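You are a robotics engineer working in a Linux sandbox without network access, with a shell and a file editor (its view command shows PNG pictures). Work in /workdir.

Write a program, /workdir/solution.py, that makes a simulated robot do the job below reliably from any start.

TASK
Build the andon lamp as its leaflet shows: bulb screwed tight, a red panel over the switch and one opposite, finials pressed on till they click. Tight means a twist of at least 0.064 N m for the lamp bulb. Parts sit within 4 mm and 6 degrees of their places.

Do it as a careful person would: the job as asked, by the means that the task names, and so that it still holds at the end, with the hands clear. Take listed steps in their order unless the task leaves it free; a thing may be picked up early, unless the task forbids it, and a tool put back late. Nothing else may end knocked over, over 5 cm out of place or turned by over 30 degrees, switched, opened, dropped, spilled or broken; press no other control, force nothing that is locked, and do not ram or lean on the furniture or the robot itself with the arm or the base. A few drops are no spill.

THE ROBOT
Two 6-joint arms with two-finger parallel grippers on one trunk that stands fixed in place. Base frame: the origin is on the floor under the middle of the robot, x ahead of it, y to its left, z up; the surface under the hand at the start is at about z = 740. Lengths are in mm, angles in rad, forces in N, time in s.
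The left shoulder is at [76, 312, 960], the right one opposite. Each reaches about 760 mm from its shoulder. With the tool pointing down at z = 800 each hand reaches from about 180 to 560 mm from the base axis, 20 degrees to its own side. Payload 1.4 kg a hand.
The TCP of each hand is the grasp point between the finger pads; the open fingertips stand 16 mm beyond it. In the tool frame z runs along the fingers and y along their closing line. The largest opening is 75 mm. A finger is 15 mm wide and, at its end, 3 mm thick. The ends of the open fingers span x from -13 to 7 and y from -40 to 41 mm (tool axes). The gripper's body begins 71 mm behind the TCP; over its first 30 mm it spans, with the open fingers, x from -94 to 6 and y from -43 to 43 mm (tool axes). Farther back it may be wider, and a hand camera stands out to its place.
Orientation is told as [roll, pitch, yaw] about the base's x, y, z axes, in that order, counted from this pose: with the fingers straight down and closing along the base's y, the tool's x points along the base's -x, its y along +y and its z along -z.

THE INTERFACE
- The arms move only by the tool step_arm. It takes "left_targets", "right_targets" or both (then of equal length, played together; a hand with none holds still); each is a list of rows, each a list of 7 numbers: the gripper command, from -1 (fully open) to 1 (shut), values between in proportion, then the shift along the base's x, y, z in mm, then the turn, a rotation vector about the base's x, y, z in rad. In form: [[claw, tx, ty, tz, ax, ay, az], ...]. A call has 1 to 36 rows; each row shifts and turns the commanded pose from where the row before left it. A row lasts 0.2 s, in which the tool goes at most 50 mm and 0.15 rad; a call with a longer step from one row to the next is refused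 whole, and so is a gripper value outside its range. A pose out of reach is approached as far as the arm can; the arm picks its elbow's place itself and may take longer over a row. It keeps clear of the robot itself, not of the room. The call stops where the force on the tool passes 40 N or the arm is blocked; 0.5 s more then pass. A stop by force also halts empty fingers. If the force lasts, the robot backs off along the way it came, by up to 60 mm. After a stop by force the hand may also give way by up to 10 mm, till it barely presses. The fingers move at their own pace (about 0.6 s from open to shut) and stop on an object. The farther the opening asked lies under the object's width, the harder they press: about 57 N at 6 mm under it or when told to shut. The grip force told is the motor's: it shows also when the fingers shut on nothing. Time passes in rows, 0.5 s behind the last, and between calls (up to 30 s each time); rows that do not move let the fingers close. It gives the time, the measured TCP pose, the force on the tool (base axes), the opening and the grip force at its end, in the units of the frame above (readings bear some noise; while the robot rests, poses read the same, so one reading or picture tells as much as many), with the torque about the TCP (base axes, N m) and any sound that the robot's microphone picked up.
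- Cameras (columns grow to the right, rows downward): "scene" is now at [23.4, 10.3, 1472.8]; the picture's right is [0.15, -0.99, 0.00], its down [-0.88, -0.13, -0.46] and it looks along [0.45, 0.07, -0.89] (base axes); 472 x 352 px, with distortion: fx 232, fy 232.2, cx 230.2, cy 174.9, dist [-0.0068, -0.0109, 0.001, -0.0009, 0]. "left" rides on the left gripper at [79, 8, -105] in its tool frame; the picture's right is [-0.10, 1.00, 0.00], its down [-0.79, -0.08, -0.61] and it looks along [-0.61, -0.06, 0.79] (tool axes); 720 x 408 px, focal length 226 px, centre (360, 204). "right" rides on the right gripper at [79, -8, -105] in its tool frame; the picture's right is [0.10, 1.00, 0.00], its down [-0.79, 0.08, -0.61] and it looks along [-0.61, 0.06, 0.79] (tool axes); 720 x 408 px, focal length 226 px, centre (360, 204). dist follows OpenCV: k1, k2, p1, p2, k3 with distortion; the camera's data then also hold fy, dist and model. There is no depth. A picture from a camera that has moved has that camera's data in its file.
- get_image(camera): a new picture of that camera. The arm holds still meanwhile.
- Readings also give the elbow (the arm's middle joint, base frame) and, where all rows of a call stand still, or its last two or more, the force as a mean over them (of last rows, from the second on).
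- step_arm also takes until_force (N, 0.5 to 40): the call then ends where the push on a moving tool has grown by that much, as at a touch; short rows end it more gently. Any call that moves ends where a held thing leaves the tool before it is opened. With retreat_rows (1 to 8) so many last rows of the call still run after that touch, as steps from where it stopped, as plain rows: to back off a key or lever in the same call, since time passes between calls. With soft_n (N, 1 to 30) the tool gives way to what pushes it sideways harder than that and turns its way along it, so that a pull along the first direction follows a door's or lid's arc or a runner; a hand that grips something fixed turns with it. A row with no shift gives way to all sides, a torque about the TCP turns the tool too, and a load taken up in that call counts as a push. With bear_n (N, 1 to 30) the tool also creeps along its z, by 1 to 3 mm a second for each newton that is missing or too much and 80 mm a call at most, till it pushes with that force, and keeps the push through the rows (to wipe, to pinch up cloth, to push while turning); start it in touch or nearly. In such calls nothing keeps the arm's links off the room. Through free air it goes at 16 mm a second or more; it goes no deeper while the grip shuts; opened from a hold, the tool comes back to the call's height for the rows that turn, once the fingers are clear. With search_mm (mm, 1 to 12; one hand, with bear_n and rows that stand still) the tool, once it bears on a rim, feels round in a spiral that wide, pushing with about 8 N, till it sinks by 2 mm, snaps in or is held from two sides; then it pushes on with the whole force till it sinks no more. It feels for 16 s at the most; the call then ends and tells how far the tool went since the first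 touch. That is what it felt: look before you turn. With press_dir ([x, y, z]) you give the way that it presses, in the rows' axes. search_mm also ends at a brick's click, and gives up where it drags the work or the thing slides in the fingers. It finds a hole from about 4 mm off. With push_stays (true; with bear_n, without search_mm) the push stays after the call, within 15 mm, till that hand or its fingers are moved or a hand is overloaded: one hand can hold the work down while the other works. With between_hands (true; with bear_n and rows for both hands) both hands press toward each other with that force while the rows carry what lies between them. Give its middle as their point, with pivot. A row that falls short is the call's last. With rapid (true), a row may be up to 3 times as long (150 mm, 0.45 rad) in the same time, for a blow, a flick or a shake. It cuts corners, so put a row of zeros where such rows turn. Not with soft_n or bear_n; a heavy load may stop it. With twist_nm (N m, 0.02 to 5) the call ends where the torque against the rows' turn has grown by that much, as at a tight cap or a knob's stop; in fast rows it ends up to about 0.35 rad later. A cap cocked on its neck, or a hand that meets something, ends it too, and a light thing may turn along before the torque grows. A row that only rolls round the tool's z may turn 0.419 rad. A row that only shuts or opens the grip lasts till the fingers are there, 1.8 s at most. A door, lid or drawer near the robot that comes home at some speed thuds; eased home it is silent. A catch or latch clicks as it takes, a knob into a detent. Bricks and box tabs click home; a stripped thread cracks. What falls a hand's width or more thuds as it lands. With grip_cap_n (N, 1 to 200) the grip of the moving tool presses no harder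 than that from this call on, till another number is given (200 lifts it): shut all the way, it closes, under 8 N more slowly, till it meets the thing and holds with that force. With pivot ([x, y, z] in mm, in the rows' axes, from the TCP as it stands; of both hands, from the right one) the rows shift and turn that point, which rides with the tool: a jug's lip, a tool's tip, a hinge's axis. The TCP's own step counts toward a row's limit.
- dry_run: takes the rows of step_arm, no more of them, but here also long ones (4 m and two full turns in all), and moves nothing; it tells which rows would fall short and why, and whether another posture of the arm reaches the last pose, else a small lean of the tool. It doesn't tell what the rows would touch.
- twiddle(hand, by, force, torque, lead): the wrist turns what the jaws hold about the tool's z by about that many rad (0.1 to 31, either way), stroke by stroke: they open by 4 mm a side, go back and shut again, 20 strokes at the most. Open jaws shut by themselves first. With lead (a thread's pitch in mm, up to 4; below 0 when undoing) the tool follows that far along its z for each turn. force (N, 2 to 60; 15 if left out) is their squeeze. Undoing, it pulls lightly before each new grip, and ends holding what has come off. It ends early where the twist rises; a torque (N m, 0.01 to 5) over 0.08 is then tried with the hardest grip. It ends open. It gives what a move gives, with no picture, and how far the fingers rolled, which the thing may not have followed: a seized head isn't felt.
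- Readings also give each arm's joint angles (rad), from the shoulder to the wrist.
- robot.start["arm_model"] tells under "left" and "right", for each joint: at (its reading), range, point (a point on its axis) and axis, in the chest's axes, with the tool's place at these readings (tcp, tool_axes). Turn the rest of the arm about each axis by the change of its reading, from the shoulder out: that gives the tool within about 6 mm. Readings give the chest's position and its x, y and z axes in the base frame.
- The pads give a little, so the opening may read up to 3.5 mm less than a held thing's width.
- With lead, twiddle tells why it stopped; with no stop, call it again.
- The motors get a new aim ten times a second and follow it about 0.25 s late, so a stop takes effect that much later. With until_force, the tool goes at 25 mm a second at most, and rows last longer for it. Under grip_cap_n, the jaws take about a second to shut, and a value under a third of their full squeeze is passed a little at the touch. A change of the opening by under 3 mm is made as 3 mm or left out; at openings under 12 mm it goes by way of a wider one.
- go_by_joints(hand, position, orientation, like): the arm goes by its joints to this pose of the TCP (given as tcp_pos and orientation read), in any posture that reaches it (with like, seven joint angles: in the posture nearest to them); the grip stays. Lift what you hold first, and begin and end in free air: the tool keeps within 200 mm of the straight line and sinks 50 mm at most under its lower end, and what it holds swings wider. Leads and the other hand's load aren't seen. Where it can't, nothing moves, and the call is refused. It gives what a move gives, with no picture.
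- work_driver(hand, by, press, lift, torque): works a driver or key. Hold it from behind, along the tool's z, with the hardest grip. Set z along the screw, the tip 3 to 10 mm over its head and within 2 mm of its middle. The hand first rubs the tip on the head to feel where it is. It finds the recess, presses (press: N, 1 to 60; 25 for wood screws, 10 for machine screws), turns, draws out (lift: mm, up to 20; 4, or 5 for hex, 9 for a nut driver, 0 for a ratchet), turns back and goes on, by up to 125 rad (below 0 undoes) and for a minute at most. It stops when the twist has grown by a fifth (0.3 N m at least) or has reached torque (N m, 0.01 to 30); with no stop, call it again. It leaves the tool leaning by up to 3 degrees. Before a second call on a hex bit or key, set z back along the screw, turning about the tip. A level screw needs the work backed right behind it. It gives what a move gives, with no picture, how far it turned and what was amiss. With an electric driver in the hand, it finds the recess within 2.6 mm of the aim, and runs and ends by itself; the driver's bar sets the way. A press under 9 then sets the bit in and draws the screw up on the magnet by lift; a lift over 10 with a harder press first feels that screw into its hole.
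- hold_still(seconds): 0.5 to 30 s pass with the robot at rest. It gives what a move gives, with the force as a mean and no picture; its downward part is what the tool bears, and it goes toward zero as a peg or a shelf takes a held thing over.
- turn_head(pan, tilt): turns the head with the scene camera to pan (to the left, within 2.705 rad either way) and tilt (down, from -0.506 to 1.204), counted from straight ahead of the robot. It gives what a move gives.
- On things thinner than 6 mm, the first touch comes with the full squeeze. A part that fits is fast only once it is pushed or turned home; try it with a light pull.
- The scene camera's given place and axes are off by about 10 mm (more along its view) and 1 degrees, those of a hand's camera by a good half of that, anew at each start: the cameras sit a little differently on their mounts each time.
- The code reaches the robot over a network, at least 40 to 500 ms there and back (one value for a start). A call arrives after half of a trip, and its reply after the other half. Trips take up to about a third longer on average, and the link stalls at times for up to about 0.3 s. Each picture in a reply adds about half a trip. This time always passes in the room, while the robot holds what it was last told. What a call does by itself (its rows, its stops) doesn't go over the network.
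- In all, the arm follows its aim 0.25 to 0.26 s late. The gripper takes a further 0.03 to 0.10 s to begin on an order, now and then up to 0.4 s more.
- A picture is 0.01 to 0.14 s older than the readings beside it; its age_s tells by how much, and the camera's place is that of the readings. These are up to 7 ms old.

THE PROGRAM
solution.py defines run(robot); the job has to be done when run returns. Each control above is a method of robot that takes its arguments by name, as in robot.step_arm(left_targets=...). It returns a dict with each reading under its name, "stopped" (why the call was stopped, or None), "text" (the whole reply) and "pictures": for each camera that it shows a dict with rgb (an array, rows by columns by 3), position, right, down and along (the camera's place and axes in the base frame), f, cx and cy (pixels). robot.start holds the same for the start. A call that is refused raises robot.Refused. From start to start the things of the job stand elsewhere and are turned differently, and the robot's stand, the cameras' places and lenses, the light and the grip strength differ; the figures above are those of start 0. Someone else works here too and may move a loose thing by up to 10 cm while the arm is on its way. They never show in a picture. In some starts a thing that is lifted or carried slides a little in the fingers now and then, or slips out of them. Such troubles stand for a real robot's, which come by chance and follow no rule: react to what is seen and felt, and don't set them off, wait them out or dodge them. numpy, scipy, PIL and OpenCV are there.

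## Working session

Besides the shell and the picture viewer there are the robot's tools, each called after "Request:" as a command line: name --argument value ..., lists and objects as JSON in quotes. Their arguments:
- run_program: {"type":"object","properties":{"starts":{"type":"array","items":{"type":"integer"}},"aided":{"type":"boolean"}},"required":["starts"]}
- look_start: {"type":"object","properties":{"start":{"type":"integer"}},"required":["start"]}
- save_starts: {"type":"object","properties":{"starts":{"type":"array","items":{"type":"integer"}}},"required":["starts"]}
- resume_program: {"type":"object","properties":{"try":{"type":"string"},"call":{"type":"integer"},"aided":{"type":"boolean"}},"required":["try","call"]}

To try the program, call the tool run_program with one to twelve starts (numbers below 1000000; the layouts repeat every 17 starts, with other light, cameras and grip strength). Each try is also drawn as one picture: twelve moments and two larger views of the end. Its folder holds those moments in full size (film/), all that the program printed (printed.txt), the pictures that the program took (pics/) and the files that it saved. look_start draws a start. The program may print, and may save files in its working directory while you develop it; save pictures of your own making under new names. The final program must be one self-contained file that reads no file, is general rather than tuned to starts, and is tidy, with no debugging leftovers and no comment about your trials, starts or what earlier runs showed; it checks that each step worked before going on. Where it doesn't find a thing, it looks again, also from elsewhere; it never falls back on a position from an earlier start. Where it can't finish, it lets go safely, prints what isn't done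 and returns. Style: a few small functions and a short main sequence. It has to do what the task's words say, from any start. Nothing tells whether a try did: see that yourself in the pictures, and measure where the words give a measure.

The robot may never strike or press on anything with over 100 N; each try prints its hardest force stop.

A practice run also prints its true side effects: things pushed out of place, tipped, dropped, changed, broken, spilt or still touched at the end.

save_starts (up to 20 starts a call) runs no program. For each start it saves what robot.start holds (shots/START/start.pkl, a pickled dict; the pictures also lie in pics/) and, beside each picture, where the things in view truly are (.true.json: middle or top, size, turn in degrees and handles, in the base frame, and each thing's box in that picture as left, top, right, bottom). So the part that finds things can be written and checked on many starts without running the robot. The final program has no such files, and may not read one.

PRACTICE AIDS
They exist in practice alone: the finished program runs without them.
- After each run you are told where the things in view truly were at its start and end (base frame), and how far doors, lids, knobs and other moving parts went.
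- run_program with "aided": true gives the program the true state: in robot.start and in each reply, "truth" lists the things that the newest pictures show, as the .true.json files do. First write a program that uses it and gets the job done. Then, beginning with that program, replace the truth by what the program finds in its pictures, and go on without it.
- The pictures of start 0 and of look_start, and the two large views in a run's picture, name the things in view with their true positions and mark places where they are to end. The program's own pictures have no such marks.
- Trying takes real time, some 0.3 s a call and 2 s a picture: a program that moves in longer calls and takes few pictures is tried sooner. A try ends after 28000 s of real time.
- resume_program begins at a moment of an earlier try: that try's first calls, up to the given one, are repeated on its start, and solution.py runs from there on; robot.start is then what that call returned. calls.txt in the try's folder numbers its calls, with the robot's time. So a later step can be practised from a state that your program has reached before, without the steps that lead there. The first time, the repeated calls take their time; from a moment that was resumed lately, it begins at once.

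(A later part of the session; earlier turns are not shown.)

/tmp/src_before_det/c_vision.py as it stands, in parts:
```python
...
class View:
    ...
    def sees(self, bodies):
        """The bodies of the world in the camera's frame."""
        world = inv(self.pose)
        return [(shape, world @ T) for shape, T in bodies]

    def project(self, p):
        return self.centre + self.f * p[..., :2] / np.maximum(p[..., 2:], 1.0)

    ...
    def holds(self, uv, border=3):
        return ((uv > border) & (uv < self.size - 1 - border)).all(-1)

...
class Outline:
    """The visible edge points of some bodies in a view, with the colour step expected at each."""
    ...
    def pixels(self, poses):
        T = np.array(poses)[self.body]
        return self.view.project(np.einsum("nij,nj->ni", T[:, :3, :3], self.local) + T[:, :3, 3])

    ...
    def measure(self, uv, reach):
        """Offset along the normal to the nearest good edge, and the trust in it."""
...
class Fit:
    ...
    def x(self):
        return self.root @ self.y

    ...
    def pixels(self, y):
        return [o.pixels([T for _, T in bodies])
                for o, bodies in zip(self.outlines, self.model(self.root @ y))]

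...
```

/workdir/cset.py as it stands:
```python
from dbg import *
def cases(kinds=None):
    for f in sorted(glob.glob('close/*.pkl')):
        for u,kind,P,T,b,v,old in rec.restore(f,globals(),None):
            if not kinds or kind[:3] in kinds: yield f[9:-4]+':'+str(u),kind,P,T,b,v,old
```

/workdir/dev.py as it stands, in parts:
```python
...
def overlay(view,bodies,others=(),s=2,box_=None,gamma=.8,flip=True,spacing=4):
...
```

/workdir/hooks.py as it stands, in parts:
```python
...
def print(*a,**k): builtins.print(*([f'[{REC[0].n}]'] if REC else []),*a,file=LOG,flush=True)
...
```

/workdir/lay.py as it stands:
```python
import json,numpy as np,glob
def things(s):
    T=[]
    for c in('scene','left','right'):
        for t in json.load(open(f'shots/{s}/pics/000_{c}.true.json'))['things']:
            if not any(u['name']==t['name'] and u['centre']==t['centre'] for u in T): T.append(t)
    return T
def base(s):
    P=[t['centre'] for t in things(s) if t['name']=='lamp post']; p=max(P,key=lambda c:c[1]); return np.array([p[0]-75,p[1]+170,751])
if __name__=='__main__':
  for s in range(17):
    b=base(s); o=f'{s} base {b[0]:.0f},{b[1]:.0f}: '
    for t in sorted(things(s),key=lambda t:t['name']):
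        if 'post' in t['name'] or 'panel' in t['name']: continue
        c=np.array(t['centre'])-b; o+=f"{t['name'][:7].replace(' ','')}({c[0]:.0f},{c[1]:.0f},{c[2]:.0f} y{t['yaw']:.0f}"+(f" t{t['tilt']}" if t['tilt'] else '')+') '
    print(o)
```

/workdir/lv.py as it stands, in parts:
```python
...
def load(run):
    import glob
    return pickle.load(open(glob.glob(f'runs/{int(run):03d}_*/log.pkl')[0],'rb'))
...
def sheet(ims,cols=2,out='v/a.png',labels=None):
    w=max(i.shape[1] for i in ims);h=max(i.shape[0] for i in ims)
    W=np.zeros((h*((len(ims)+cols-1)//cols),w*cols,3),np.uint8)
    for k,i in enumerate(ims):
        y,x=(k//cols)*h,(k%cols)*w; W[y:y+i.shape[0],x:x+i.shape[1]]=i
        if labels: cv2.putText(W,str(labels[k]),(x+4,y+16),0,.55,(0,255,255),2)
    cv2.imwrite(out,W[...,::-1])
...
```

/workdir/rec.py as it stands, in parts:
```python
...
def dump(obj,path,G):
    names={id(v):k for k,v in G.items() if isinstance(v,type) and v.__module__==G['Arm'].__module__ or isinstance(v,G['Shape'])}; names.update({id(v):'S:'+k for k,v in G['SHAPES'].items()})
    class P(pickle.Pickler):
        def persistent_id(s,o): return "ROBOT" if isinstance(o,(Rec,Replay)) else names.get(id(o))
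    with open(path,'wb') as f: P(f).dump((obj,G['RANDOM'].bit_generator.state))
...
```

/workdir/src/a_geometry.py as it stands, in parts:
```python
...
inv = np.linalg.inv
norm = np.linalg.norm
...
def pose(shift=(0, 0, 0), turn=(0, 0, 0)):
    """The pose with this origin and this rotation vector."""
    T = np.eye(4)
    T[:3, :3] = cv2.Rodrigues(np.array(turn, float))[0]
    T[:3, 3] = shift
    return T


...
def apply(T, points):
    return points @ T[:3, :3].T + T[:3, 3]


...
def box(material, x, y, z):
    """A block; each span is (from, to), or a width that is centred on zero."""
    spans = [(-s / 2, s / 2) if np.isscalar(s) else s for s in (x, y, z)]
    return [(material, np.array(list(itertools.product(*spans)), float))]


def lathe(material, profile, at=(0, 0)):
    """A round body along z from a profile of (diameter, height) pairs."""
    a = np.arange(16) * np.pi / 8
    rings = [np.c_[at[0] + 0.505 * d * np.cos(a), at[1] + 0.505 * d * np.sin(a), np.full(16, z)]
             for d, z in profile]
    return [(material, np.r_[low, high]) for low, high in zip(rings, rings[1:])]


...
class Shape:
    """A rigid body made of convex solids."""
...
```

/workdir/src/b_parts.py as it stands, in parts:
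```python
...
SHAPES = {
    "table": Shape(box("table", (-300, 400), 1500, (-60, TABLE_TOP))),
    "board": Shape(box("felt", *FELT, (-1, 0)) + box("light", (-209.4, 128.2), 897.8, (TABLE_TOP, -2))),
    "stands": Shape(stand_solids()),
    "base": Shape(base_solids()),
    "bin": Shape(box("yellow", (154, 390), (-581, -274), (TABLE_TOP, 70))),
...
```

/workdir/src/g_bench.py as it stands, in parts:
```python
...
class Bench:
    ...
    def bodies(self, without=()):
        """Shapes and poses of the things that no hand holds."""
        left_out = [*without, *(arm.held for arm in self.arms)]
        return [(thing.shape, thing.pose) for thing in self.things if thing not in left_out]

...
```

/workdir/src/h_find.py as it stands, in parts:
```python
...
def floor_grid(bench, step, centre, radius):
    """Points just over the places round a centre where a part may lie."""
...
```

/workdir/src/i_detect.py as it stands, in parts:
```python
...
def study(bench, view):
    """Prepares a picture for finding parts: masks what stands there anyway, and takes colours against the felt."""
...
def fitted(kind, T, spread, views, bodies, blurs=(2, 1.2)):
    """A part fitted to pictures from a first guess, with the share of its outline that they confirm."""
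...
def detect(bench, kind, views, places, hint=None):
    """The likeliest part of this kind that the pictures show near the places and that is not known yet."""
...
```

View /workdir/v/a.png

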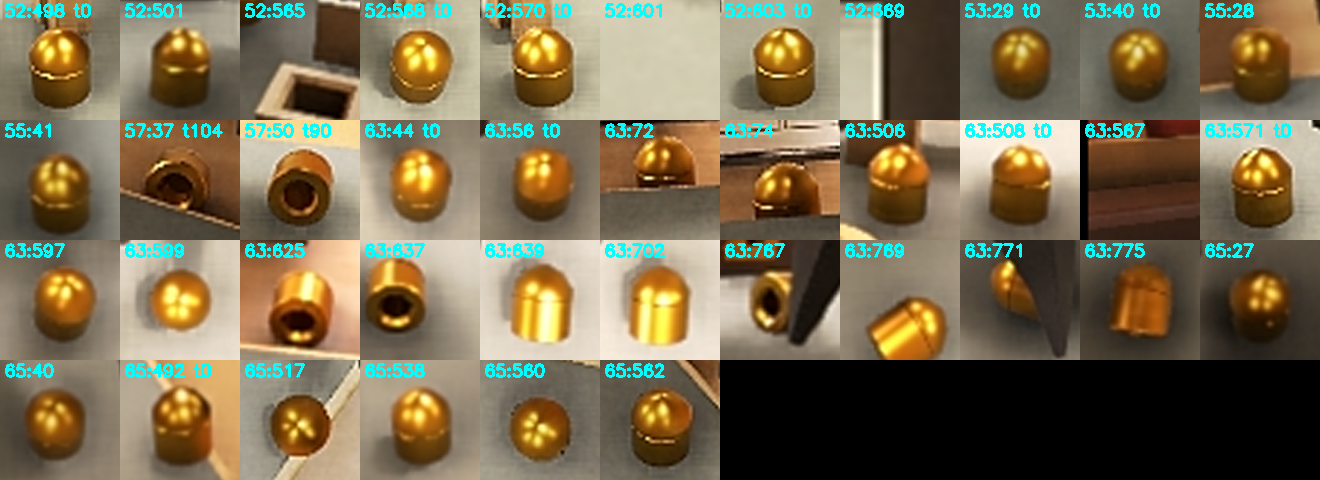

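```bash
cd /workdir; export OMP_NUM_THREADS=1; cat > t46.py <<'E'
"""close-view benchmark: t46.py [kinds] [half]"""
from cset import *
kinds=sys.argv[1].split(',') if len(sys.argv)>1 else None; R={}; t0=time.time(); last=None; ims=[];L=[]
for name,kind,P,T,b,v,old in cases(kinds):
    if not T or kind=='finial' or not v.holds(v.project(apply(inv(v.pose),T[0])),25): continue
    key=(name[:2],kind,tuple(T[0]//6),tuple(v.pose[:3,3]//25))
    if key==last: continue
    last=key; study(b,v); f=detect(b,kind,[v],floor_grid(b,4,T[0]+[5,-5,0],35)); e=norm(f.pose[:3,3]-T[0]) if f else 99
    tilt=np.degrees(np.arccos(f.pose[2,2].clip(-1,1))) if f else 0
    R.setdefault(kind,[]).append((name,e,f.share if f else 0,f.merit if f else 0,abs(min(tilt,180-tilt)-min(T[2],180-T[2]))))
    if f and (e>4 or R[kind][-1][4]>12 or f.share<.45):
        uv=(v.size-v.project(apply(inv(v.pose),T[0]))).astype(int); r=int(v.f/apply(inv(v.pose),T[0])[2]*(norm(SHAPES[kind].points,axis=1).max()+8))
        ims.append(cv2.resize(overlay(v,v.sees([(f.shape,f.pose)]),v.sees(b.bodies())+v.others,s=2,spacing=3,box_=(max(uv[0]-r,0),max(uv[1]-r,0),uv[0]+r,uv[1]+r)),(200,200))); L.append(f'{name} {e:.0f} {f.share:.2f}')
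for kind,r in R.items():
    a=np.array([x[1:] for x in r]); print(kind,len(r),'err med %.1f share med %.2f min %.2f merit med %.2f min %.2f'%(np.median(a[:,0]),np.median(a[:,1]),a[:,1].min(),np.median(a[:,2]),a[:,2].min()),'BAD:',' '.join('%s(%.0f,%.2f,%.2f,t%.0f)'%x for x in r if x[1]>4 or x[4]>12))
print('%.1f s each'%((time.time()-t0)/sum(map(len,R.values()))))
if ims: sheet(ims[:21],7,labels=L)
E
python t46.py
```

```text
battery 26 err med 0.8 share med 0.58 min 0.37 merit med 0.34 min 0.16 BAD: 52:47(4,0.88,0.33,t13) 55:43(6,0.58,0.27,t8) 55:45(22,0.37,0.21,t90) 57:53(7,0.44,0.28,t10)
holder 13 err med 2.4 share med 0.73 min 0.38 merit med 0.45 min 0.12 BAD: 56:57(20,0.38,0.12,t66) 58:102(27,0.56,0.31,t3)
bulb 22 err med 3.2 share med 0.55 min 0.21 merit med 0.27 min 0.10 BAD: 27:116(5,0.53,0.22,t1) 27:131(17,0.61,0.28,t0) 52:106(53,0.21,0.10,t15) 55:82(16,0.60,0.26,t5) 55:84(46,0.60,0.27,t4) 56:150(22,0.63,0.30,t0) 56:154(5,0.48,0.25,t0) 60:91(70,0.33,0.14,t0) 65:102(42,0.70,0.28,t8)
plain rail 8 err med 0.7 share med 0.61 min 0.41 merit med 0.36 min 0.27 BAD: 
lipped rail 9 err med 2.3 share med 0.89 min 0.67 merit med 0.46 min 0.36 BAD: 63:474(26,0.67,0.36,t0) 63:486(44,0.70,0.37,t1)
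post 6 err med 0.8 share med 0.61 min 0.38 merit med 0.33 min 0.19 BAD: 
1.8 s each
```

View /workdir/v/a.png

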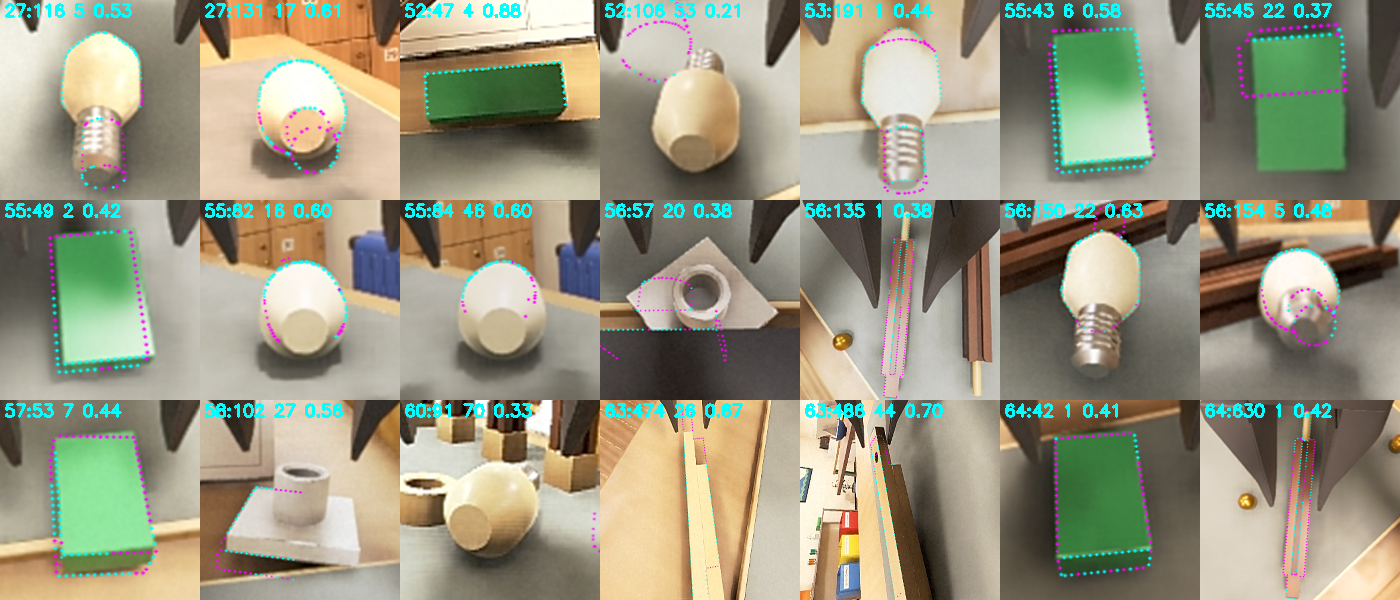

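```bash
cd /workdir; export OMP_NUM_THREADS=1; python - <<'E'
import lay
seen=set()
for t in lay.things(0)+lay.things(3):
    if t['name'] not in seen: seen.add(t['name']); print({k:v for k,v in t.items() if k in('name','size')})
E
cat > t48.py <<'E'
"""well-converged reference fits for close views -> close/ref.pk"""
from cset import *
ref={}
for name,kind,P,T,b,v,old in cases():
    if not T or not v.holds(v.project(apply(inv(v.pose),T[0])),25): continue
    study(b,v); v.depth=v.open; bodies=[x for x in b.bodies() if norm(x[1][:2,3]-T[0][:2])<160 or x[0] in(SHAPES['table'],SHAPES['board'],SHAPES['stands'])]; best=None
    if kind in('bulb','post') or kind=='finial' and T[2]>45: starts=[pose(T[0],a*Z)@pose(turn=np.radians(T[2])*Y) for a in np.arange(24)*np.pi/12]
    elif T[2]==0: starts=[pose(T[0],np.radians(T[1])*Z)]*3
    else: starts=[pose(T[0],np.radians(T[2])*np.array([np.cos(a),np.sin(a),0]))@pose(turn=np.radians(T[1])*Z) for a in np.arange(12)*np.pi/6]
    for S in starts:
        f=fitted(kind,S,[1.2,1.2,1,.02,.02,.1],[v],bodies,(3,2,1.2)); f.worth=f.share*f.length**.5
        if not best or f.worth>best.worth: best=f
    ref[name]=(best.pose,best.share)
pickle.dump(ref,open('close/ref.pk','wb'))
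E
time python t48.py
```

```text
{'name': 'battery pack', 'size': [46.0, 30.0, 17.0]}
{'name': 'bulb holder', 'size': [56.0, 56.0, 31.0]}
{'name': 'lamp post', 'size': [19.0, 19.0, 176.0]}
{'name': 'red lamp panel', 'size': [99.0, 4.0, 124.0]}
{'name': 'plain rail', 'size': [156.0, 18.0, 11.0]}
{'name': 'cream lamp panel', 'size': [99.0, 4.0, 124.0]}
{'name': 'lipped rail', 'size': [156.0, 18.0, 22.0]}
{'name': 'lamp bulb', 'size': [32.0, 32.0, 64.0]}
{'name': 'brass finial', 'size': [16.0, 16.0, 19.0]}
real	1m38.022s
user	1m33.587s
sys	0m4.377s
```

```bash
cd /workdir; export OMP_NUM_THREADS=1; cat > t49.py <<'E'
"""tune model sizes on the reference fits"""
from cset import *
ref=pickle.load(open('close/ref.pk','rb')); G=fitted.__globals__
MAKE={'battery':(lambda p:box('green',*p),[45.2,29.6,16.2],.5),
 'bulb':(lambda p:lathe('steel',[(p[0],-32),(p[1],p[2]),(p[1],p[3])])+lathe('glass',[(p[4],p[3]),(p[5],p[6]),(p[5],p[7]),(p[8],p[9])]),[11,14.4,-28,-13.5,14,32,1.2,19.8,16,32],.8),
 'finial':(lambda p:lathe('brass',[(p[0],p[1]),(p[0],p[2]),(p[3],4.8),(p[4],7.7),(1,p[5])]),[15.6,-9.1,1.8,14,9.6,9.6],.4),
 'holder':(lambda p:box('white',p[0],p[0],(p[1],p[2]))+lathe('white',[(p[3],p[2]),(p[3],p[4])])+lathe('post',[(p[5],14),(p[5],p[4]+.02)]),[55.6,-15,-7.2,26,14.8,16.6],.5)}
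for kind in sys.argv[1:]:
    D=[];last=None
    for name,k,P,T,b,v,old in cases([kind[:3]]):
        key=(name[:2],tuple(v.pose[:3,3]//25))
        if name in ref and key!=last: D.append([v,ref[name][0],[x for x in b.bodies() if x[0] in(SHAPES['table'],SHAPES['board'])]]); last=key
    D=D[:16]; make,p,step=MAKE[kind]; p=np.array(p,float)
    def score(p,keep=False):
        SHAPES[kind]=Shape(make(p)); s=[]
        for d in D:
            f=fitted(kind,d[1],[.7,.7,.7,.015,.015,.02],[d[0]],d[2],()); s.append(f.share)
            if keep: d[1]=f.pose
        return np.mean(s)
    best=score(p); print(kind,len(D),round(best,3))
    for st in (step,step,step/2):
        for i in range(len(p)):
            for sg in (1,-1):
                while 1:
                    q=p.copy(); q[i]+=sg*st; s=score(q)
                    if s>best+.002: best,p=s,q
                    else: break
        score(p,True); best=score(p); print('  ',p,round(best,3),flush=True)
E
(python t49.py battery finial holder > /tmp/a.txt & python t49.py bulb; wait; cat /tmp/a.txt)
```

```text
bulb 16 0.509
   [ 11.   14.4 -28.  -13.5  14.8  32.    1.2  19.8  16.   32. ] 0.518
   [ 11.   14.4 -28.  -13.5  14.8  32.    1.2  19.8  16.   32. ] 0.52
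   [ 11.   14.4 -28.  -13.5  14.8  32.    1.2  19.8  16.   32. ] 0.522
battery 16 0.521
   [45.2 29.6 15.7] 0.536
   [45.7 30.1 15.7] 0.549
   [45.7 30.1 15.7] 0.551
finial 13 0.723
   [15.6 -8.7  2.2 13.6 10.   9.2] 0.773
   [15.6 -8.7  2.2 13.6  9.6  9.2] 0.776
   [15.6 -8.7  2.2 13.6  9.6  9.2] 0.775
holder 13 0.693
   [ 55.6 -15.   -7.2  26.   14.8  17.1] 0.717
   [ 55.6 -15.   -7.2  26.   14.8  17.1] 0.72
   [ 55.6 -15.   -7.2  26.   14.8  17.1] 0.723
```

```bash
cd /workdir; export OMP_NUM_THREADS=1; cat > t50.py <<'E'
from cset import *
ref=pickle.load(open('close/ref.pk','rb')); ims=[]
for name,k,P,T,b,v,old in cases():
    if name in sys.argv[1:]:
        bod=v.sees([(SHAPES[k],ref[name][0])]); oth=v.sees(b.bodies())+v.others; o=Outline(v,bod,oth,9); uv=o.pixels([bod[0][1]]); off,tr=o.measure(uv,2.)
        print(name,round(ref[name][1],2),ref[name][0][:3,3]-T[0],'px/mm',round(v.f/bod[0][1][2,3],2)); print(' '.join('%.1f/%.1f/%.1f'%x for x in zip(off,tr,o.weight)))
        c=(v.size-v.project(bod[0][1][:3,3])).astype(int); r=45
        ims.append(overlay(v,bod,oth,s=5,spacing=3,box_=(c[0]-r,c[1]-r,c[0]+r,c[1]+r)))
sheet(ims,3)
E
python t50.py 64:42 55:45 27:116
```

```text
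27:116 0.41 [ 0.23 -0.76  0.2 ] px/mm 1.31
-2.5/0.0/1.0 1.7/0.3/1.0 -2.6/0.0/1.0 -1.5/0.5/1.0 -2.6/0.0/1.0 -2.4/0.0/1.0 -2.6/0.0/1.0 -2.4/0.0/1.0 0.0/0.4/1.0 1.4/1.0/1.0 -1.9/0.8/1.0 -1.9/0.0/1.0 -2.5/0.0/1.0 0.9/1.0/0.3 0.1/1.0/0.3 0.1/1.0/0.3 0.5/1.0/0.3 0.4/1.0/0.3 -0.9/1.0/0.3 0.5/1.0/0.3 0.3/1.0/0.3 -0.4/1.0/0.3 -0.2/1.0/0.3 0.4/1.0/0.3 0.2/1.0/0.3 -0.1/1.0/1.0 0.3/1.0/1.0 -0.1/1.0/1.0 0.2/1.0/1.0 -0.5/1.0/0.3 0.4/1.0/1.0 -0.3/1.0/1.0 -0.4/0.8/0.3
55:45 0.14 [-0.45  0.41  0.13] px/mm 1.13
-0.8/0.0/1.0 -1.3/0.0/1.0 0.3/0.0/1.0 -0.0/0.2/1.0 0.3/0.7/1.0 0.1/1.0/1.0 -0.2/0.0/1.0 0.1/0.3/1.0 0.1/0.3/1.0 -0.2/0.0/1.0 0.8/0.0/1.0 0.8/0.0/1.0 -0.2/0.0/1.0 -0.1/0.0/1.0 -0.2/0.1/1.0
64:42 0.31 [ 0.4  -0.4  -0.11] px/mm 1.37
-0.7/0.2/1.0 1.3/0.9/1.0 -0.5/0.0/1.0 -0.2/0.2/1.0 1.1/1.0/1.0 0.6/0.6/1.0 0.1/0.8/1.0 0.0/1.0/1.0 -0.0/1.0/1.0 0.1/1.0/1.0 0.1/1.0/1.0 0.2/1.0/1.0 1.4/0.1/1.0 1.1/0.4/1.0 0.4/0.0/1.0 1.2/0.3/1.0 0.2/0.4/1.0 0.3/0.0/1.0 0.6/0.0/1.0 1.1/0.0/1.0 -1.6/0.1/1.0 1.1/0.0/1.0 -2.1/0.1/1.0
```

View /workdir/v/a.png

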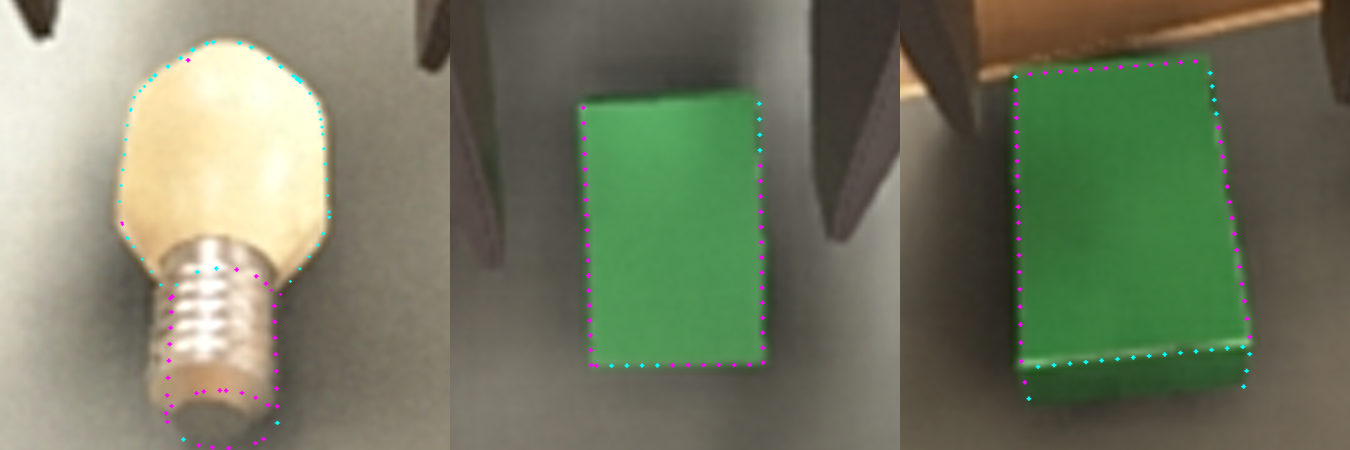

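```bash
cd /workdir && wc -l src/*.py
```

```text
   139 src/a_geometry.py
    91 src/b_parts.py
   263 src/c_vision.py
    49 src/d_kinematics.py
   202 src/e_arm.py
   140 src/f_room.py
   181 src/g_bench.py
    57 src/h_find.py
   219 src/i_detect.py
   214 src/j_plan.py
    56 src/k_seats.py
    96 src/l_survey.py
   338 src/m_handle.py
   126 src/p_job.py
    29 src/z_main.py
  2200 total
```

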